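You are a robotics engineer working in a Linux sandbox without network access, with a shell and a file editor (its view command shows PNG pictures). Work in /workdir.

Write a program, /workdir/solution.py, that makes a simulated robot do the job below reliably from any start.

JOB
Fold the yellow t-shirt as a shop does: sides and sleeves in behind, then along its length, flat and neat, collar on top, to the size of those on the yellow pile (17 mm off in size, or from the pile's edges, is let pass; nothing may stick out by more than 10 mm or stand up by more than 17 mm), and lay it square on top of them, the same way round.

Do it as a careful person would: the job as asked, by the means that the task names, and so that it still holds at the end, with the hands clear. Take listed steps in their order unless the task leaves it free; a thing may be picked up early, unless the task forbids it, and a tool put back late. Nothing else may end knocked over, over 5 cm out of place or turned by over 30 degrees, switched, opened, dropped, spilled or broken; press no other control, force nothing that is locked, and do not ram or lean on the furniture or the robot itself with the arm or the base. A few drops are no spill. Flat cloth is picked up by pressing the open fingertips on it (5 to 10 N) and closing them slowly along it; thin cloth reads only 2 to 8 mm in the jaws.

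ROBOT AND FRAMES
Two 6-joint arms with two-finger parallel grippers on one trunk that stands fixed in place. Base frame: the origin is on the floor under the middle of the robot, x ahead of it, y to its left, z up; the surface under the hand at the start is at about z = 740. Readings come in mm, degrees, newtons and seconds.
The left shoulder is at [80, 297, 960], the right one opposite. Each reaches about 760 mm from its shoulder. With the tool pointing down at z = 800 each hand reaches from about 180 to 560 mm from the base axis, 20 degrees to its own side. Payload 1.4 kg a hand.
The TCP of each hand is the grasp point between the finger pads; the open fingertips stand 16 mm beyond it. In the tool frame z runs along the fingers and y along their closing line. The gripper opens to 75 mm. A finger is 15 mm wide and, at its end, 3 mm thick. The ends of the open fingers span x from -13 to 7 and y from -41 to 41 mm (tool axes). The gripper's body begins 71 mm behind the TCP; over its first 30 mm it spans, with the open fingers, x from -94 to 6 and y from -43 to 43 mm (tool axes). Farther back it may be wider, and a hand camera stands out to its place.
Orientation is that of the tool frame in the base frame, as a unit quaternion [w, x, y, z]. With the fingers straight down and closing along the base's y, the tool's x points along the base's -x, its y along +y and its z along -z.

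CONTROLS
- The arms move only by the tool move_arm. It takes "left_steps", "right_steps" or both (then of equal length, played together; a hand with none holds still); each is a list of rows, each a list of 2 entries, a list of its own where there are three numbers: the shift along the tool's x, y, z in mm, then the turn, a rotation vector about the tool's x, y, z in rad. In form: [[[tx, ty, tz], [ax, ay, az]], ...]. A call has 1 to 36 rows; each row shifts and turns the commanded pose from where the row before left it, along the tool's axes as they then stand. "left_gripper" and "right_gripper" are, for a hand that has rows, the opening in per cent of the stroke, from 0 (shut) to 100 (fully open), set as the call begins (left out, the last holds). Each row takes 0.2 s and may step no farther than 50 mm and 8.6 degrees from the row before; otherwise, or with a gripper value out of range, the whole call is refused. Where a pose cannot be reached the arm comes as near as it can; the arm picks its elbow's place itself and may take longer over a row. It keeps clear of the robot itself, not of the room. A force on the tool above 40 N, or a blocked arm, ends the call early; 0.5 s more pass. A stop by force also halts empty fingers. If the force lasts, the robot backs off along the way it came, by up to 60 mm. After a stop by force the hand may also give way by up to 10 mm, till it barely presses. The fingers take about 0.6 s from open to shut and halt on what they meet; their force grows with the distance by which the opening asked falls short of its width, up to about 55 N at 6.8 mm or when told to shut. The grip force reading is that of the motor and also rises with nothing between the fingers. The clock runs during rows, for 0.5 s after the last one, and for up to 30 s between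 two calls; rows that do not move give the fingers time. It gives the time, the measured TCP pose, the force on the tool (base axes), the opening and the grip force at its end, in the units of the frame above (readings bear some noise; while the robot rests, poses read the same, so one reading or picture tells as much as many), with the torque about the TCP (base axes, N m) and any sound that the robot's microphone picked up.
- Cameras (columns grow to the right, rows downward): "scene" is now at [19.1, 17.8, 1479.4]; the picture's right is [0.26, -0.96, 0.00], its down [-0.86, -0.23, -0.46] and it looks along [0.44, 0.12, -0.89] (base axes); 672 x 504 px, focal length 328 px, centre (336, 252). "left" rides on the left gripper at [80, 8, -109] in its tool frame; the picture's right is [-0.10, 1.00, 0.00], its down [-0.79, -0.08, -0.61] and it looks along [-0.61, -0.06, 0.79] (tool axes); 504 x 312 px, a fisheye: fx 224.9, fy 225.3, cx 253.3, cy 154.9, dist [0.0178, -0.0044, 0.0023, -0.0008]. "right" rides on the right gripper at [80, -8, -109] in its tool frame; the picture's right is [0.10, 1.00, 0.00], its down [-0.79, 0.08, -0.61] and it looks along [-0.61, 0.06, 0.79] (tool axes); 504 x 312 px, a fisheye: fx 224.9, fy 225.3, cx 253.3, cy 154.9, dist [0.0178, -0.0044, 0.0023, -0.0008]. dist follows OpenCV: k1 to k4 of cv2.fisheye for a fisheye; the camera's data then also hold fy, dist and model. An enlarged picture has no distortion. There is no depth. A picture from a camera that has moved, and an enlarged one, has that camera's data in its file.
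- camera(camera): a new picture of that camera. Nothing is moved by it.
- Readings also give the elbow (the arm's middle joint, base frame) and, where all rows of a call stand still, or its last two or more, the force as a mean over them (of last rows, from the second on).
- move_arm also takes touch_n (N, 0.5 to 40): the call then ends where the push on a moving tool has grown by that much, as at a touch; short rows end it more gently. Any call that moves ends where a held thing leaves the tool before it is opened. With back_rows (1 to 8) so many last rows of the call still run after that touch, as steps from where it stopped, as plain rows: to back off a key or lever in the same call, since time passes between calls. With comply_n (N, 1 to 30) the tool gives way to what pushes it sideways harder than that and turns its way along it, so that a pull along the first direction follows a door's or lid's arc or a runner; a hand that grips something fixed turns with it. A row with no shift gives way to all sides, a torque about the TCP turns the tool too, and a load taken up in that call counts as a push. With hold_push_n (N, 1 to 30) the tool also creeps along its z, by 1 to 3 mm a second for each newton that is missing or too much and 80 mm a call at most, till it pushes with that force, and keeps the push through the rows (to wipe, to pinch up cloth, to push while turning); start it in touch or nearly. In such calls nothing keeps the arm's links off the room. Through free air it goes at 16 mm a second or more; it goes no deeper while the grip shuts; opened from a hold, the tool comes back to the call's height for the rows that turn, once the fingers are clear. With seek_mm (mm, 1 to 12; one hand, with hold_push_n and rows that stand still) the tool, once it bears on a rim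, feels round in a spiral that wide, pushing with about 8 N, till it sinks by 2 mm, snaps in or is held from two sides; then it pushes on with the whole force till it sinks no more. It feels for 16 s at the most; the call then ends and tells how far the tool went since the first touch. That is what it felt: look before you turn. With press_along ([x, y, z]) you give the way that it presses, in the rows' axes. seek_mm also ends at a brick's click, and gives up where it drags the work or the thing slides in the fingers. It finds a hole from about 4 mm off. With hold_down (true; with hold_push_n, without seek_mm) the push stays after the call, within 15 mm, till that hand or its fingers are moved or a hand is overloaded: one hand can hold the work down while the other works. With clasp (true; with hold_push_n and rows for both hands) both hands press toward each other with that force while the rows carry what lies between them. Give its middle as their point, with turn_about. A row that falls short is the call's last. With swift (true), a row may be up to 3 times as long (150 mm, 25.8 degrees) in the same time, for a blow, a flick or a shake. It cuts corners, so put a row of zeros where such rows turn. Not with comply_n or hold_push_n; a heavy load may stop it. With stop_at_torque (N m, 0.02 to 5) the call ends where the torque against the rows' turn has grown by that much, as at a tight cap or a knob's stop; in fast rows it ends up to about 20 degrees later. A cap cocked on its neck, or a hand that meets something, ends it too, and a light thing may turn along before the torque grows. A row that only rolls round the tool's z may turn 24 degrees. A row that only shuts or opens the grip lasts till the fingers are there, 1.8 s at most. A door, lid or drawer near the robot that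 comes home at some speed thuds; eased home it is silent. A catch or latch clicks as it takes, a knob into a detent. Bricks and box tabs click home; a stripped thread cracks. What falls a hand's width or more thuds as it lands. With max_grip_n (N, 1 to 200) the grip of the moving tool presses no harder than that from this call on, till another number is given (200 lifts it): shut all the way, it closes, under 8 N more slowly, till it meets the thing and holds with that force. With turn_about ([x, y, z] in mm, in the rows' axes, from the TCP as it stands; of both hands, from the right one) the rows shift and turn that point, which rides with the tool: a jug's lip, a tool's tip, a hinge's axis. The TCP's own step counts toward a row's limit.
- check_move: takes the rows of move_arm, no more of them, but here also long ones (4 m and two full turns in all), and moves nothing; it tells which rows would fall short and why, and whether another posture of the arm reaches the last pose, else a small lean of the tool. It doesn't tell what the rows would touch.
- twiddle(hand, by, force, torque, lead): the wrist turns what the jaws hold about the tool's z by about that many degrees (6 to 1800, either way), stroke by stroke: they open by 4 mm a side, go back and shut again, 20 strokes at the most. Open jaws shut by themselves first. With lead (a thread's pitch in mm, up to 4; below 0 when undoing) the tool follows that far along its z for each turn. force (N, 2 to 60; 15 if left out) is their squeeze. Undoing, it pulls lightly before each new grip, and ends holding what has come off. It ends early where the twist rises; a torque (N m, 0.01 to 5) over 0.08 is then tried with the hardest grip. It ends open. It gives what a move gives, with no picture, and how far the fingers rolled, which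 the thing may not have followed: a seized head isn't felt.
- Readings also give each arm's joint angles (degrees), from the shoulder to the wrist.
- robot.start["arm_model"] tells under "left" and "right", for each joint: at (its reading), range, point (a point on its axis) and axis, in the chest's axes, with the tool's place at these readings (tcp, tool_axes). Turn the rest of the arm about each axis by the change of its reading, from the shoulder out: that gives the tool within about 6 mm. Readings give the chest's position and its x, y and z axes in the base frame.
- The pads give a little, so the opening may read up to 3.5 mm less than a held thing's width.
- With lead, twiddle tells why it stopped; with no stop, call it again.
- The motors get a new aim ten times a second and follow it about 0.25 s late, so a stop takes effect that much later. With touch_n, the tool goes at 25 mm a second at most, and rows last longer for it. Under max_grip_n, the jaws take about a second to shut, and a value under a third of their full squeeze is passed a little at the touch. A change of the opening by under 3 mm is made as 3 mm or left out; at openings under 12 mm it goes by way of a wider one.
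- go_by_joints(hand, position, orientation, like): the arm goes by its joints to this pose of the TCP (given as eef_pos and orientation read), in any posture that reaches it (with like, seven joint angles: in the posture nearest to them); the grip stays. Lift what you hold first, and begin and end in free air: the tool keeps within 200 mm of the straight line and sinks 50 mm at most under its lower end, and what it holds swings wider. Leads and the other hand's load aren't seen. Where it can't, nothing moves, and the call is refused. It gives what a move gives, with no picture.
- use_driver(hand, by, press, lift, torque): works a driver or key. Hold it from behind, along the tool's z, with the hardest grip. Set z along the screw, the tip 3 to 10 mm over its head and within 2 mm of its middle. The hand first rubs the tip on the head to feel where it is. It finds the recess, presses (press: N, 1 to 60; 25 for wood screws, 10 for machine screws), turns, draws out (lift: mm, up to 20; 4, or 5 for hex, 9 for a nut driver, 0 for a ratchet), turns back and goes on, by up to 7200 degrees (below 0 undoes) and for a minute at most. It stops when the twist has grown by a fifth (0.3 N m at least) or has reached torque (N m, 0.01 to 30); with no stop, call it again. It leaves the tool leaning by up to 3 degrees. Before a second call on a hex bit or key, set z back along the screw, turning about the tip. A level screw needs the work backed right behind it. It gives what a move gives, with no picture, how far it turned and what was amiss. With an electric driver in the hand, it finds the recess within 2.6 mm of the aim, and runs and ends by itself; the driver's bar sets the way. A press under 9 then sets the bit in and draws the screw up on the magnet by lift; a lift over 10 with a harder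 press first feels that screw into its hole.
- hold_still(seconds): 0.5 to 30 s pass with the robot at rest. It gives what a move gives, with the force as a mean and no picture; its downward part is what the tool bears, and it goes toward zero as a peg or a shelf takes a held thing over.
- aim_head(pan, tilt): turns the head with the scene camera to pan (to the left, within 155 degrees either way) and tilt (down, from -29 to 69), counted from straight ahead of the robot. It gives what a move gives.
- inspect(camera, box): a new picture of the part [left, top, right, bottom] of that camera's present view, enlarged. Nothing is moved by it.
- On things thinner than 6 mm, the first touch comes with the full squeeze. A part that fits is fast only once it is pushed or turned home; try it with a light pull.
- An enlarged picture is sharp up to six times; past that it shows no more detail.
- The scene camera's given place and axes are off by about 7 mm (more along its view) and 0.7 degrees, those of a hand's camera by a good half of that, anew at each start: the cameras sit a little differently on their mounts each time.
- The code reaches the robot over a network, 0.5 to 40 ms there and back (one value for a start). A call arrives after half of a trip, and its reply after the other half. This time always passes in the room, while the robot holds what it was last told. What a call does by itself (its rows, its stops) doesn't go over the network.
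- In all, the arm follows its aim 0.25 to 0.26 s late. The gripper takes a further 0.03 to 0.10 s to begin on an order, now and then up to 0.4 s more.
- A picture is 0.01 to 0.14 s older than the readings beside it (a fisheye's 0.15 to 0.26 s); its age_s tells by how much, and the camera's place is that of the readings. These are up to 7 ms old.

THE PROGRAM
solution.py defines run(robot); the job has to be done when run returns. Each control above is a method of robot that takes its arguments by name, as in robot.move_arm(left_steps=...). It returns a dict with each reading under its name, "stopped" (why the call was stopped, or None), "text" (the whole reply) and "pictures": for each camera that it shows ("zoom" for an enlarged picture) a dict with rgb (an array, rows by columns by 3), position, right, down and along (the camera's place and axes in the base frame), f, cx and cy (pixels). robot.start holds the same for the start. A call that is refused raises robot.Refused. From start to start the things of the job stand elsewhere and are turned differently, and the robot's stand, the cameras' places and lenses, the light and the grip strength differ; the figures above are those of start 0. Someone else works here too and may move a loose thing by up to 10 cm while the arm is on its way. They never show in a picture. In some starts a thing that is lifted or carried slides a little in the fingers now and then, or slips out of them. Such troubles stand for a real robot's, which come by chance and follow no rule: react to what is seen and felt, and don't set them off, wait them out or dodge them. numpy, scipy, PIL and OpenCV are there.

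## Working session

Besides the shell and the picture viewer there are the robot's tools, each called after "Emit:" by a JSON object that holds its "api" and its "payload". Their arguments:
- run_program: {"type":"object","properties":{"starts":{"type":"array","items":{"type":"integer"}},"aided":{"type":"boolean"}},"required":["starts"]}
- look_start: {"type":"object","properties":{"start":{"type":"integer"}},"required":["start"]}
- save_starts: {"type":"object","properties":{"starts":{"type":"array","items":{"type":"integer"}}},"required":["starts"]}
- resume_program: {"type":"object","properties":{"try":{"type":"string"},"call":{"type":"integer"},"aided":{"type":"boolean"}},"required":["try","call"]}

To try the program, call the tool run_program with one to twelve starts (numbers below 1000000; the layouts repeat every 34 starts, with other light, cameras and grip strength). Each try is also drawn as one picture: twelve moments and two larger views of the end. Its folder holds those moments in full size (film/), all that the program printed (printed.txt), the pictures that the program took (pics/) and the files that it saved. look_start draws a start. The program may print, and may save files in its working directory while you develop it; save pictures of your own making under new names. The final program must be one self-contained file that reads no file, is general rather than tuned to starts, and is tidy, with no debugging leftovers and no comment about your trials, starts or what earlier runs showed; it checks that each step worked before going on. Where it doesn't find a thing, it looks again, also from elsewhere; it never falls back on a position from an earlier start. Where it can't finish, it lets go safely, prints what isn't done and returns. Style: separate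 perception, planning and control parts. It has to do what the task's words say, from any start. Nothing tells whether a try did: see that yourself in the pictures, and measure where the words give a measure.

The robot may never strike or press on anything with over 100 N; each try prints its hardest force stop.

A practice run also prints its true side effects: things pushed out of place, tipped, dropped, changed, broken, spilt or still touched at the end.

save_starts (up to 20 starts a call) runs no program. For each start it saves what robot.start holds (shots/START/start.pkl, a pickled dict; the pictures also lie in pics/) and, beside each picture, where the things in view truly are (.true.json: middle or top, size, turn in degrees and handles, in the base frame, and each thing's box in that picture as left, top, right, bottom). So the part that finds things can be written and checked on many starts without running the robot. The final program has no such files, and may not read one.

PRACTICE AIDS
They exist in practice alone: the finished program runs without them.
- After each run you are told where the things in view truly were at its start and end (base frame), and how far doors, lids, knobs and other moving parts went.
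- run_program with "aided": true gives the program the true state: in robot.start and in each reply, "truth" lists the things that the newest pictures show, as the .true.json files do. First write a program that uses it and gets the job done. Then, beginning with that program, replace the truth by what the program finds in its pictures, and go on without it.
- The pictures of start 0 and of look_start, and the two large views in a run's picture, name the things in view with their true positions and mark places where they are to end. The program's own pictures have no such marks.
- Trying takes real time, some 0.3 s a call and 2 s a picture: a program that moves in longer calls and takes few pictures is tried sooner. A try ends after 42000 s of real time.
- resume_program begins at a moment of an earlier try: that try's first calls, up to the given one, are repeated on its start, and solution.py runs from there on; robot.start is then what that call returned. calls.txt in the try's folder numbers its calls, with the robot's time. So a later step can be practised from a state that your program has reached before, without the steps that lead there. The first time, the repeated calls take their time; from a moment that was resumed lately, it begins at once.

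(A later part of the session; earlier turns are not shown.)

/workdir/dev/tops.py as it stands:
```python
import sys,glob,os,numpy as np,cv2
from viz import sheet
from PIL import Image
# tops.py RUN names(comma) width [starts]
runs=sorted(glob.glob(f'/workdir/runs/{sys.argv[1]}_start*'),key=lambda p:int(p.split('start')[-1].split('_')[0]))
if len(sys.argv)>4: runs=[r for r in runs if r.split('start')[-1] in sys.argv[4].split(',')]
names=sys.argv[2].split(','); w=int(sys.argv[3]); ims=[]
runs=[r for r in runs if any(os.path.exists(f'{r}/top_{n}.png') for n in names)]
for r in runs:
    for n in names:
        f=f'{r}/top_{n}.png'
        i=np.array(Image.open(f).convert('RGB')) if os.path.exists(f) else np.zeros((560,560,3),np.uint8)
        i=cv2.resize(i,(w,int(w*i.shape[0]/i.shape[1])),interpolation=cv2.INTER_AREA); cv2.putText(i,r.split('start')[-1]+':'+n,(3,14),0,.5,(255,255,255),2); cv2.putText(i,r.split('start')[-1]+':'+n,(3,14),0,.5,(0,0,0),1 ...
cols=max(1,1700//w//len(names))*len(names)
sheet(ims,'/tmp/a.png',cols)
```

```bash
cd /workdir/runs; for s in 76 336 376; do echo == $s; sed -n '/^4:/,/^5:/p' 021_start$s/log.txt | grep -v SLAB| cut -c1-230; done; sed -n 66,84p 021_start0/calls.txt; which gcc cc g++ clang tcc; python -c "import numba" 
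```

```text
== 76
4: at [725.8  68.5] -170.3 shift [-2.2 13.5] -2.3 left [72. 75. 77. 79. 79. 80. 79. 78. 75. 72.] right [-92. -88. -82. -61. -69. -71. -75. -78. -85. -91.] end 443 [415. 426. 421. 422. 423. 428. 435. 445. 433. 416.]
  left sees: change [ 2.3  2.4 -2.4] [ 1.2 -0.1  0.2] share 0.72 n 486 surprise 8
  right sees: change [-6.3 -8.6 -7.8] [-1.5  1.3 -0.5] share 0.49 n 166 surprise 13
  hard goal miss 16 gap 32 r [319. -58. 731.] q [ 37.  28. 130.   7.  68. -59.]
[press 12] t=123.9 real=2674 gap=35
    l tip=[299.6  72.  737.8] e=[-2.1  2.9 -3.2] h/l/t=-81/35/2 F=[ 0.2 -1.6  6.9] o=44.3
    r tip=[324.9 -56.5 735.9] e=[5.7 1.3 4.9] h/l/t=98/27/-2 F=[-0.5  1.1  5.8] o=44.3
  left touch: off -6.2 sd 2.7
  right touch: off -8.1 sd 2.8
  landed {'left': (array([ 3.6,  5.4, -3.8]), 0.0, np.float64(9.1)), 'right': (array([10.8,  2.2, -4.9]), 3.6, np.float64(7.6))}
  MISSED ['left']
[press 2] t=133.5 real=2937 gap=43
    l tip=[293.5  76.2 737.9] e=[-8.1  7.2 -3.1] h/l/t=-81/37/1 F=[0.9 0.5 8.9] o=50.4
  left touch: off -6.1 sd 2.7
  landed {'left': (array([-1.8,  8.6, -4.1]), 0.0, np.float64(11.3))}
  MISSED ['left']
  STOP stopped in row 2 (left hand): the force on the tool passed its limit at 40 N (the readings are from after the stop); the commanded pose is now the measured one
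[press 2] t=143.7 real=3236 gap=45
    l tip=[289.1  79.3 738.1] e=[-2.3  2.9 -2. ] h/l/t=-80/36/0 F=[ 0.7 -1.2 10. ] o=55.8
  left touch: off -5.9 sd 2.7
  landed {'left': (array([-19.2,  12.3,  -4.9]), 0.0, np.float64(15.8))}
  MISSED ['left']
  corners {'left': (428.0, -72.0), 'right': (432.0, 56.0)} got {'left': array([415. , -66.8]), 'right': array([408.9,  54.3])}
[towed] t=151.8 real=3495 gap=50
    l tip=[215.8  57.7 923.6] e=[-0.5 -0.8 -1.4] h/l/t=-80/34/2 F=[ 1.2 -1.4  1.4] o=61.9
    r tip=[242.8 -73.5 936.9] e=[ 7.6  2.7 11.9] h/l/t=100/33/-8 F=[1.2 1.2 0.9] o=3.6
  TRUTH top 965 own [[513, 16, 758], [516, -4, 757], [196, -21, 840], [238, 59, 741]] neck [190, -51, 914] corners [[189, 27, 744], [180, -58, 868], [537, -69, 751], [499, 86, 749]]
  hem at 0.0 sides [np.float64(103.0), np.float64(-61.0)]
[laid] t=156.0 real=3606 gap=51
    l tip=[479.8  82.8 804.4] e=[ 2.9  1.1 -1.6] h/l/t=-80/34/1 F=[-3.   0.6  0.4] o=61.9
    r tip=[511.1 -36.1 842.6] e=[15.3 16.9 36.6] h/l/t=100/33/-5 F=[-4.7 -1.  -2.2] o=3.6
  TRUTH top 817 own [[513, 16, 758], [515, 0, 746], [429, -14, 772], [275, -39, 741]] neck [483, 9, 793] corners [[266, -29, 747], [298, -76, 754], [574, -5, 785], [499, 87, 748]]
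5: at [296.3 -34.9] 11.7 shift [-20.2  -8.6] 2.0 left [39. 44. 54. 64. 72. 78. 82. 82. 83.] right [-39. -46. -49. -58. -90. -86. -84. -82. -82.] end 311 [127. 243. 237. 300. 310. 290. 234. 231. 229. 234.]
== 336
4: at [713.4 103.6] -163.7 shift [ 5.6 17.2] -3.7 left [70. 75. 79. 82. 85. 85. 82. 81. 76. 72.] right [-98. -98. -85. -65. -67. -73. -78. -84. -91. -91.] end 422 [393. 414. 408. 408. 410. 415. 417. 424. 411. 404.]
  left sees: change [6.5 2.8 1.4] [ 1.  -0.3  1.4] share 0.79 n 602 surprise 16
  right sees: change [-8.2 -5.2 -5.9] [-1.   1.5 -0.4] share 0.38 n 162 surprise 9
[press 2] t=126.0 real=2793 gap=44
    l tip=[314.9  74.8 744.6] e=[-3.6  3.2  3.6] h/l/t=-73/33/6 F=[-0.5  1.7 13.8] o=43.9
    r tip=[344.5 -64.5 743.9] e=[-3.8 -2.   2.9] h/l/t=105/28/-6 F=[ 1.8  1.7 10.7] o=43.6
  left touch: off 0.6 sd 2.7
  right touch: off -0.1 sd 3.5
  landed {'left': (array([-12.5,   1. ,  -0.2]), 0.0, np.float64(9.0)), 'right': (array([-3.1, -2. ,  0.5]), 2.3, np.float64(10.2))}
  MISSED ['left']
  STOP stopped in row 2 (left hand): the force on the tool passed its limit at 40 N (the readings are from after the stop); the commanded pose is now the measured one
[press 2] t=132.3 real=2988 gap=42
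    l tip=[310.7  77.  744.6] e=[-2.   1.4 -1.8] h/l/t=-74/31/6 F=[ 2.1  0.  11.2] o=49.9
  left touch: off 0.6 sd 2.7
  landed {'left': (array([-13.3,   5.6,  -0. ]), 1.9, np.float64(11.8))}
  corners {'left': (398.0, -80.0), 'right': (407.0, 57.0)} got {'left': array([399.2, -89.1]), 'right': array([398.6,  56.4])}
[towed] t=137.8 real=3129 gap=48
    l tip=[216.  46. 925.] e=[-2.2 -0.4  0. ] h/l/t=-73/32/6 F=[ 1. -1. -2.] o=1.8
    r tip=[256.4 -92.9 936.4] e=[ 6.2  2.4 11.4] h/l/t=106/29/-13 F=[2.7 0.7 0. ] o=2.3
  TRUTH top 943 own [[518, 78, 751], [530, 20, 755], [236, 33, 873], [274, -34, 844]] neck [212, -30, 924] corners [[216, 71, 910], [255, -106, 929], [548, -35, 751], [502, 131, 742]]
  hem at -17.0 sides [np.float64(87.0), np.float64(-40.0)]
[laid] t=141.9 real=3243 gap=41
    l tip=[475.  121.1 785. ] e=[ 0.1 -0.3 -3. ] h/l/t=-74/32/0 F=[-2.4  0.4  0.3] o=1.8
    r tip=[534.7   5.6 827.1] e=[27.8 25.9 39.1] h/l/t=107/30/-8 F=[-4.1 -1.3 -0.4] o=2.3
  TRUTH top 783 own [[518, 78, 750], [530, 19, 750], [463, 90, 762], [398, 44, 755]] neck [540, 70, 746] corners [[320, 82, 760], [383, -89, 747], [578, 10, 753], [490, 151, 747]]
5: at [337.6  -5.5] 22.2 shift [9.  0.7] 5.9 left [ 86.  91.  93.  96.  97. 100. 102.  98.  95.] right [ -93.  -93.  -94.  -96.  -96.  -98.  -99. -101. -103.] end 223 [210. 222. 219. 210. 214. 198. 200. 204. 206. 201.]
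== 376
4: at [726.5  67.2] -170.5 shift [-2.6 14.8] -2.5 left [62. 69. 74. 77. 79. 79. 77. 74. 73. 74.] right [-94. -89. -81. -60. -63. -67. -70. -77. -82. -88.] end 444 [408. 418. 416. 418. 422. 428. 439. 442. 432. 428.]
  left sees: change [ 7.4 -0.4  2.3] [ 0.2 -0.4  1. ] share 0.57 n 416 surprise 9
  right sees: change [-5.6 -7.1 -7.6] [-1.4  1.4 -0.4] share 0.64 n 244 surprise 12
[press 12] t=125.0 real=2682 gap=30
    l tip=[311.   72.4 743.7] e=[-0.6  3.9  2.7] h/l/t=-81/37/2 F=[ 1.2 -1.5 11.8] o=43.9
    r tip=[325.2 -52.9 738.7] e=[5.4 6.  7.7] h/l/t=97/27/-2 F=[-0.3 -1.3 12.2] o=43.5
  left touch: off -0.3 sd 2.8
  right touch: off -5.3 sd 2.7
  landed {'left': (array([3.4, 4.3, 1.3]), 0.0, np.float64(10.4)), 'right': (array([13.2,  7.5, -2.5]), 3.4, np.float64(9.2))}
  MISSED ['left']
  STOP stopped in row 2 (left hand): the force on the tool passed its limit at 40 N (the readings are from after the stop); the commanded pose is now the measured one
  STOP stopped in row 2 (left hand): the force on the tool passed its limit at 40 N (the readings are from after the stop); the commanded pose is now the measured one
[press 7] t=133.6 real=2945 gap=38
    l tip=[311.6  67.9 742. ] e=[-2.3  2.6 -2.6] h/l/t=-80/43/1 F=[ 0.9 -2.3  8.6] o=50.0
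  left touch: off -2.0 sd 2.7
  landed {'left': (array([ 6.6,  0.8, -0.2]), 3.1, np.float64(9.9))}
  corners {'left': (419.0, -70.0), 'right': (432.0, 57.0)} got {'left': array([402.4, -69.7]), 'right': array([405.2,  50.7])}
[towed] t=139.8 real=3157 gap=50
    l tip=[220.6  56.3 927.1] e=[-0.1 -1.   2.1] h/l/t=-81/36/2 F=[ 1.8 -1.5  0.5] o=3.1
    r tip=[240.2 -71.6 937.8] e=[ 9.9  6.4 12.8] h/l/t=99/34/-9 F=[1.9 0.7 0.6] o=3.1
  TRUTH top 953 own [[502, 68, 753], [487, 49, 757], [218, 57, 899], [280, 19, 805]] neck [202, 0, 927] corners [[199, 83, 917], [231, -89, 943], [510, -23, 752], [488, 128, 753]]
  hem at 10.0 sides [np.float64(58.0), np.float64(-84.0)]
[laid] t=143.8 real=3278 gap=53
    l tip=[456.3  96.3 801.6] e=[-0.2 -0.7 -4.4] h/l/t=-81/36/0 F=[-3.4 -0.1  0.9] o=3.1
    r tip=[485.5 -18.4 845.3] e=[19.4 19.9 39.3] h/l/t=100/36/-7 F=[-4.4 -2.2 -0.7] o=3.1
  TRUTH top 785 own [[499, 68, 751], [486, 48, 754], [471, 81, 755], [336, 53, 749]] neck [502, 49, 755] corners [[288, 92, 759], [331, -72, 745], [526, -34, 765], [486, 130, 753]]
5: at [310.1  14.2] 10.2 shift [18.  16.7] 0.6 left [81. 82. 83. 85. 87. 87. 87. 86. 87.] right [-84. -86. -84. -83. -83. -84. -86. -88. -90.] end 224 [217. 217. 226. 212. 206. 205. 203. 203. 199. 202.]
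66 123.7 s move_arm
67 124.4 s move_arm
68 125.2 s move_arm
69 126.2 s move_arm
70 128.6 s move_arm
71 130.0 s move_arm
72 131.1 s move_arm
73 132.3 s move_arm
74 133.2 s move_arm
75 135.5 s move_arm
76 136.7 s move_arm
77 137.9 s move_arm
78 138.8 s move_arm
79 139.8 s move_arm
80 142.4 s move_arm
81 146.0 s move_arm
82 146.0 s inspect
83 150.1 s move_arm
84 151.2 s move_arm
which: no cc in (/usr/local/sbin:/usr/local/bin:/usr/sbin:/usr/bin:/sbin:/bin)
which: no g++ in (/usr/local/sbin:/usr/local/bin:/usr/sbin:/usr/bin:/sbin:/bin)
which: no clang in (/usr/local/sbin:/usr/local/bin:/usr/sbin:/usr/bin:/sbin:/bin)
which: no tcc in (/usr/local/sbin:/usr/local/bin:/usr/sbin:/usr/bin:/sbin:/bin)
Traceback (most recent call last):
  File "<string>", line 1, in <module>
    import numba
ModuleNotFoundError: No module named 'numba'
```

```bash
cd /workdir/runs; ls 021_start376/pics | grep png | tr '\n' ' '; ls 021_start376 021_start376/film; sed -n 62,84p 021_start376/calls.txt | tr '\n' ';'; grep -n -A3 "^4:" 018_*/log.txt | head -5; for s in 018_start*; do echo $s; sed -n '/^4:/,/^5:/p' $s/log.txt | grep -E "landed|MISSED|STOP|^5:|^4:" | cut -c1-200; done
```

```text
000_left.png 000_right.png 000_scene.png 004_scene.png 006_zoom.png 009_left.png 010_right.png 022_zoom.png 025_left.png 026_right.png 033_zoom.png 040_zoom.png 043_left.png 044_right.png 057_zoom.png 060_left.png 061_right.png 071_zoom.png 073_zoom.png 076_left.png 077_right.png 093_zoom.png 100_zoom.png 103_zoom.png 107_zoom.png 109_right.png 117_zoom.png 120_zoom.png 124_zoom.png 135_zoom.png 021_start376:
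calls.txt
film
film.png
log.txt
pics
printed.txt
solution.py
top_0.png
top_1.png
top_2.png
top_3.png
top_4.png
top_5.png
top_6.png
top_7.png
top_t.png

021_start376/film:
00_0s.png
01_5s.png
02_26s.png
03_40s.png
04_64s.png
05_77s.png
06_98s.png
07_113s.png
08_136s.png
09_152s.png
10_185s.png
11_203s.png
62 122.6 s move_arm;63 123.4 s move_arm;64 124.1 s move_arm;65 125.0 s move_arm;66 127.8 s move_arm;67 129.0 s move_arm;68 130.1 s move_arm;69 131.4 s move_arm;70 132.7 s move_arm;71 133.6 s move_arm;72 136.4 s move_arm;73 139.8 s move_arm;74 139.8 s inspect;75 143.8 s move_arm;76 145.3 s move_arm;77 146.5 s move_arm;78 152.5 s move_arm;79 152.5 s inspect;80 158.0 s move_arm;81 159.1 s move_arm;82 159.1 s inspect;83 160.5 s move_arm;84 165.9 s move_arm;018_start0/log.txt:69:4: at [666.7 144.6] -162.5 shift [ -2.  -21.8] 5.5 left [75. 82. 86. 87. 88. 86. 85. 85. 83. 79.] right [-93. -90. -81. -86. -87. -86. -84. -84. -86. -80.] end 415 [366. 400. 414. 408. 406. 405. 412. 413. 406. 398.]
018_start0/log.txt-70-  left sees: change [ 8.5 -1.7  3.5] [ 0.5 -1.   1.1] share 0.88 n 582 surprise 14
018_start0/log.txt-71-  right sees: change [ 3.8 -3.7 -1.9] [-1.  -0.2 -0.8] share 0.65 n 270 surprise 8
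018_start0/log.txt-72-  deeper ['right']
--
018_start0
4: at [666.7 144.6] -162.5 shift [ -2.  -21.8] 5.5 left [75. 82. 86. 87. 88. 86. 85. 85. 83. 79.] right [-93. -90. -81. -86. -87. -86. -84. -84. -86. -80.] end 415 [366. 400. 414. 408. 406. 405. 412. 
  landed {'left': (array([ 13.2, -13.2,  -0.9]), 0.0), 'right': (array([15.6,  8.8, -4.6]), 3.4)}
  MISSED ['left']
  STOP stopped in row 1 (left hand): the force on the tool passed its limit at 40 N (the readings are from after the stop); the commanded pose is now the measured one
  landed {'left': (array([-9.2,  5.3,  0.2]), 43.5)}
5: at [324.9 -11.4] 22.6 shift [-24.4 -45.7] 5.0 left [88. 79. 78. 82. 85. 85. 85. 85. 85.] right [-14. -30. -81. -83. -84. -85. -85. -85. -85.] end 247 [182. 220. 228. 239. 246. 233. 211. 224. 219. 2
018_start120
4: at [658.9 128.8] -164.9 shift [ 8.9 -7.9] 3.1 left [71. 80. 87. 90. 94. 91. 87. 85. 83. 75.] right [-104.  -95.  -80.  -88.  -88.  -87.  -86.  -87.  -83.  -80.] end 417 [325. 400. 409. 405. 401. 40
  landed {'left': (array([ 27.4, -15.5,   0.1]), 0.0), 'right': (array([12.,  6., -2.]), 4.0)}
  MISSED ['left']
  STOP stopped in row 4 (left hand): the force on the tool passed its limit at 40 N (the readings are from after the stop); the commanded pose is now the measured one
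  landed {'left': (array([-6.4,  3.8, -3. ]), 0.0)}
  MISSED ['left']
  STOP stopped in row 1 (left hand): the force on the tool passed its limit at 40 N (the readings are from after the stop); the commanded pose is now the measured one
  landed {'left': (array([-5.1,  6.7, -1.1]), 39.6)}
5: at [330.7  29.5] 14.3 shift [ -2.5 -10.4] -0.8 left [39. 61. 70. 77. 83. 88. 90. 91. 92.] right [-47. -59. -70. -88. -97. -96. -92. -91. -91.] end 300 [199. 213. 262. 297. 300. 298. 251. 206. 205. 
018_start157
4: at [657.8 134.1] -163.9 shift [  8.9 -13.4] 4.1 left [77. 82. 85. 87. 86. 85. 81. 79. 80. 75.] right [-94. -81. -75. -84. -85. -84. -82. -80. -78. -68.] end 417 [228. 388. 409. 411. 405. 408. 412. 
  landed {'left': (array([ 21.5, -12.3,   0.7]), 2.4), 'right': (array([10.1,  8.5, -4.3]), 3.8)}
5: at [322.2  48.9] 13.7 shift [ 8. 11.] -2.4 left [77. 94. 95. 96. 94. 94. 92. 87. 85.] right [ -78. -100.  -96.  -93.  -93.  -92.  -92.  -91.  -88.] end 229 [184. 228. 223. 219. 213. 210. 204. 208. 
018_start196
4: at [660.9 138.8] -163.5 shift [  4.9 -17.3] 4.5 left [77. 85. 88. 89. 88. 86. 83. 80. 79. 76.] right [-94. -84. -79. -88. -88. -86. -85. -81. -80. -72.] end 421 [264. 402. 414. 407. 406. 414. 422. 
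  STOP stopped in row 1 (left hand): the force on the tool passed its limit at 40 N (the readings are from after the stop); the commanded pose is now the measured one
  landed {'left': (array([-5.2,  0. ,  0.3]), 32.5), 'right': (array([13. , 13.4, -4. ]), 15.6)}
5: at [334.2  -5.1] 21.7 shift [-13.  -45.1] 5.2 left [74. 81. 86. 89. 89. 86. 83. 82. 86.] right [-74. -83. -93. -84. -84. -86. -86. -86. -82.] end 225 [158. 206. 210. 220. 221. 216. 206. 227. 221. 2
018_start209
4: at [662.3 143.8] -161.2 shift [  2.5 -21.9] 6.8 left [80. 86. 87. 87. 86. 87. 87. 89. 90. 84.] right [-89. -86. -78. -85. -89. -89. -87. -89. -89. -88.] end 429 [400. 412. 421. 424. 416. 419. 420. 
  landed {'left': (array([ 19.1, -13.3,   2.1]), 1.8), 'right': (array([21.3, 16.7,  1.4]), 4.1)}
5: at [336.2  23.4] 19.5 shift [ 6.  -9.1] 0.7 left [91. 92. 91. 92. 93. 94. 91. 91. 94.] right [-91. -91. -91. -92. -94. -95. -94. -92. -89.] end 218 [214. 210. 208. 217. 208. 196. 200. 199. 205. 199
018_start251
4: at [669.5 131.8] -163.3 shift [-2.  -8.6] 4.7 left [85. 85. 83. 80. 76. 76. 71. 71. 74. 81.] right [-84. -83. -82. -83. -80. -77. -75. -70. -65. -54.] end 436 [ 38. 327. 412. 421. 426. 438. 429. 42
  landed {'left': (array([12.2, -5.6,  7. ]), 28.5), 'right': (array([-7.1, -1.5, -0.2]), 14.5)}
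  STOP stopped in row 3 (right hand): the held thing left the tool; the commanded pose is now the measured one
5: at [250.1  -3. ] 18.6 shift [-56.6  -8.4] 1.9 left [49. 57. 61. 67. 69. 70. 70. 71. 71.] right [-66. -68. -65. -66. -66. -68. -70. -72. -79.] end 456 [398. 408. 413. 417. 421. 425. 445. 456. 452. 4
018_start302
4: at [662.8 147.9] -162.5 shift [  1.1 -25.8] 5.5 left [77. 83. 90. 91. 92. 92. 89. 88. 84. 79.] right [-87. -86. -88. -93. -93. -90. -88. -88. -86. -78.] end 427 [359. 399. 413. 428. 420. 416. 421. 
  landed {'left': (array([16.4, -7.2, -2.6]), 2.9), 'right': (array([14.1, 14.8, -7.9]), 3.0)}
5: at [331.3  40.5] 16.5 shift [10.  -2.6] -1.0 left [94. 93. 92. 92. 92. 91. 89. 88. 90.] right [-95. -96. -91. -90. -90. -91. -90. -91. -89.] end 226 [194. 215. 214. 230. 216. 206. 206. 211. 224. 21
018_start308
4: at [662.7 129.7] -165.7 shift [ 5. -8.] 2.3 left [74. 83. 87. 89. 89. 89. 86. 86. 86. 82.] right [-95. -88. -79. -85. -88. -88. -88. -86. -86. -81.] end 424 [365. 408. 417. 418. 412. 412. 416. 424.
  landed {'left': (array([ 16. , -12.4,   1.3]), 1.8), 'right': (array([16. , 15. , -5.3]), 4.4)}
  STOP stopped in row 14 (left hand): the held thing left the tool; the commanded pose is now the measured one
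5: at [306.   11.6] 11.7 shift [-68.8 -11.6] -2.6 left [ 60.  69.  75.  76.  83.  90.  96.  99. 103.] right [-27. -46. -58. -68. -79. -87. -89. -88. -92.] end 288 [173. 206. 286. 288. 279. 273. 270. 2
018_start351
4: at [658.5 130.6] -165.1 shift [ 9.  -9.7] 2.9 left [82. 85. 88. 89. 89. 89. 88. 88. 87. 84.] right [-92. -87. -79. -84. -89. -89. -90. -88. -87. -81.] end 429 [361. 414. 429. 421. 417. 421. 424. 43
  STOP stopped in row 1 (left hand): the force on the tool passed its limit at 40 N (the readings are from after the stop); the commanded pose is now the measured one
  landed {'left': (array([ 5.5, -5.9,  8. ]), 39.4), 'right': (array([14.3, 13.5,  2.2]), 22.0)}
5: at [291.3 -48. ] 25.1 shift [-76.4 -40. ] 10.2 left [ 73.  84.  87.  86.  97. 104. 107. 105. 102.] right [ -67.  -83.  -97. -109.  -99.  -97.  -97. -103. -110.] end 295 [255. 263. 258. 262. 267. 27
018_start390
4: at [667.4 146.2] -162.0 shift [ -3.  -23.2] 6.0 left [84. 87. 88. 88. 87. 86. 85. 84. 83. 82.] right [-87. -88. -88. -89. -88. -87. -84. -83. -85. -82.] end 430 [346. 413. 426. 422. 414. 419. 424. 
  landed {'left': (array([ 18.5, -11.8,  -0.9]), 2.0), 'right': (array([ 5.5, 10.3, -5.3]), 3.0)}
5: at [326.9  24.5] 17.6 shift [  8.  -10.7] -0.4 left [88. 89. 89. 87. 87. 90. 90. 93. 98.] right [-85. -85. -88. -90. -90. -91. -93. -93. -93.] end 214 [192. 205. 209. 213. 211. 211. 207. 210. 207. 
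018_start43
4: at [663.  133.4] -163.4 shift [  4.  -11.6] 4.6 left [71. 79. 81. 82. 82. 81. 81. 79. 81. 74.] right [-95. -89. -78. -81. -81. -80. -80. -81. -81. -79.] end 427 [ 72. 414. 420. 414. 413. 417. 422. 
  landed {'left': (array([13.9, -8.5, -1.5]), 0.0), 'right': (array([16.2, 14.5, -3.1]), 4.1)}
  MISSED ['left']
  STOP stopped in row 4 (left hand): the held thing left the tool; the commanded pose is now the measured one
  landed {'left': (array([ 18.2, -10.1,  -1.5]), 4.3)}
5: at [333.1  22.2] 20.4 shift [ 31.  -12.4] 3.8 left [85. 85. 84. 84. 85. 86. 86. 84. 84.] right [-84. -84. -85. -84. -85. -86. -86. -83. -70.] end 231 [141. 228. 231. 231. 220. 203. 202. 208. 223. 2
018_start91
4: at [662.6 120.6] -167.0 shift [7.  0.8] 1.0 left [78. 83. 88. 90. 90. 90. 89. 88. 85. 78.] right [-106.  -96.  -84.  -87.  -88.  -89.  -88.  -89.  -86.  -81.] end 429 [365. 409. 425. 419. 418. 412.
  landed {'left': (array([ 24.1, -15.8,   3.1]), 0.0), 'right': (array([19.1, 17.4,  5.1]), 3.2)}
  MISSED ['left']
  STOP stopped in row 3 (left hand): the held thing left the tool; the commanded pose is now the measured one
  STOP stopped in row 4 (left hand): the force on the tool passed its limit at 41 N (the readings are from after the stop); the commanded pose is now the measured one
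  STOP stopped in row 2 (left hand): the force on the tool passed its limit at 49 N (the readings are from after the stop); the commanded pose is now the measured one
  landed {'left': (array([19.3, 16.1,  1.7]), 0.0)}
  MISSED ['left']
  STOP stopped in row 5 (left hand): the force on the tool passed its limit at 43 N (the readings are from after the stop); the commanded pose is now the measured one
  STOP stopped in row 2 (left hand): the force on the tool passed its limit at 46 N (the readings are from after the stop); the commanded pose is now the measured one
  STOP stopped in row 2 (left hand): the force on the tool passed its limit at 42 N (the readings are from after the stop); the commanded pose is now the measured one
  landed {'left': (array([-1.8,  4.4,  5.8]), 0.0)}
  MISSED ['left']
5: at [289.1  -8.4] 15.8 shift [-61.8 -23.5] 2.8 left [ 66.  72.  72.  76.  83.  90.  93.  97. 101.] right [-21. -49. -61. -74. -83. -89. -93. -92. -84.] end 285 [260. 282. 281. 259. 261. 261. 261. 26
```

```bash
cd /workdir/dev; python tops.py 018 3,4,5,6 210; cp /tmp/a.png /tmp/b.png
```

```text
(no output)
```

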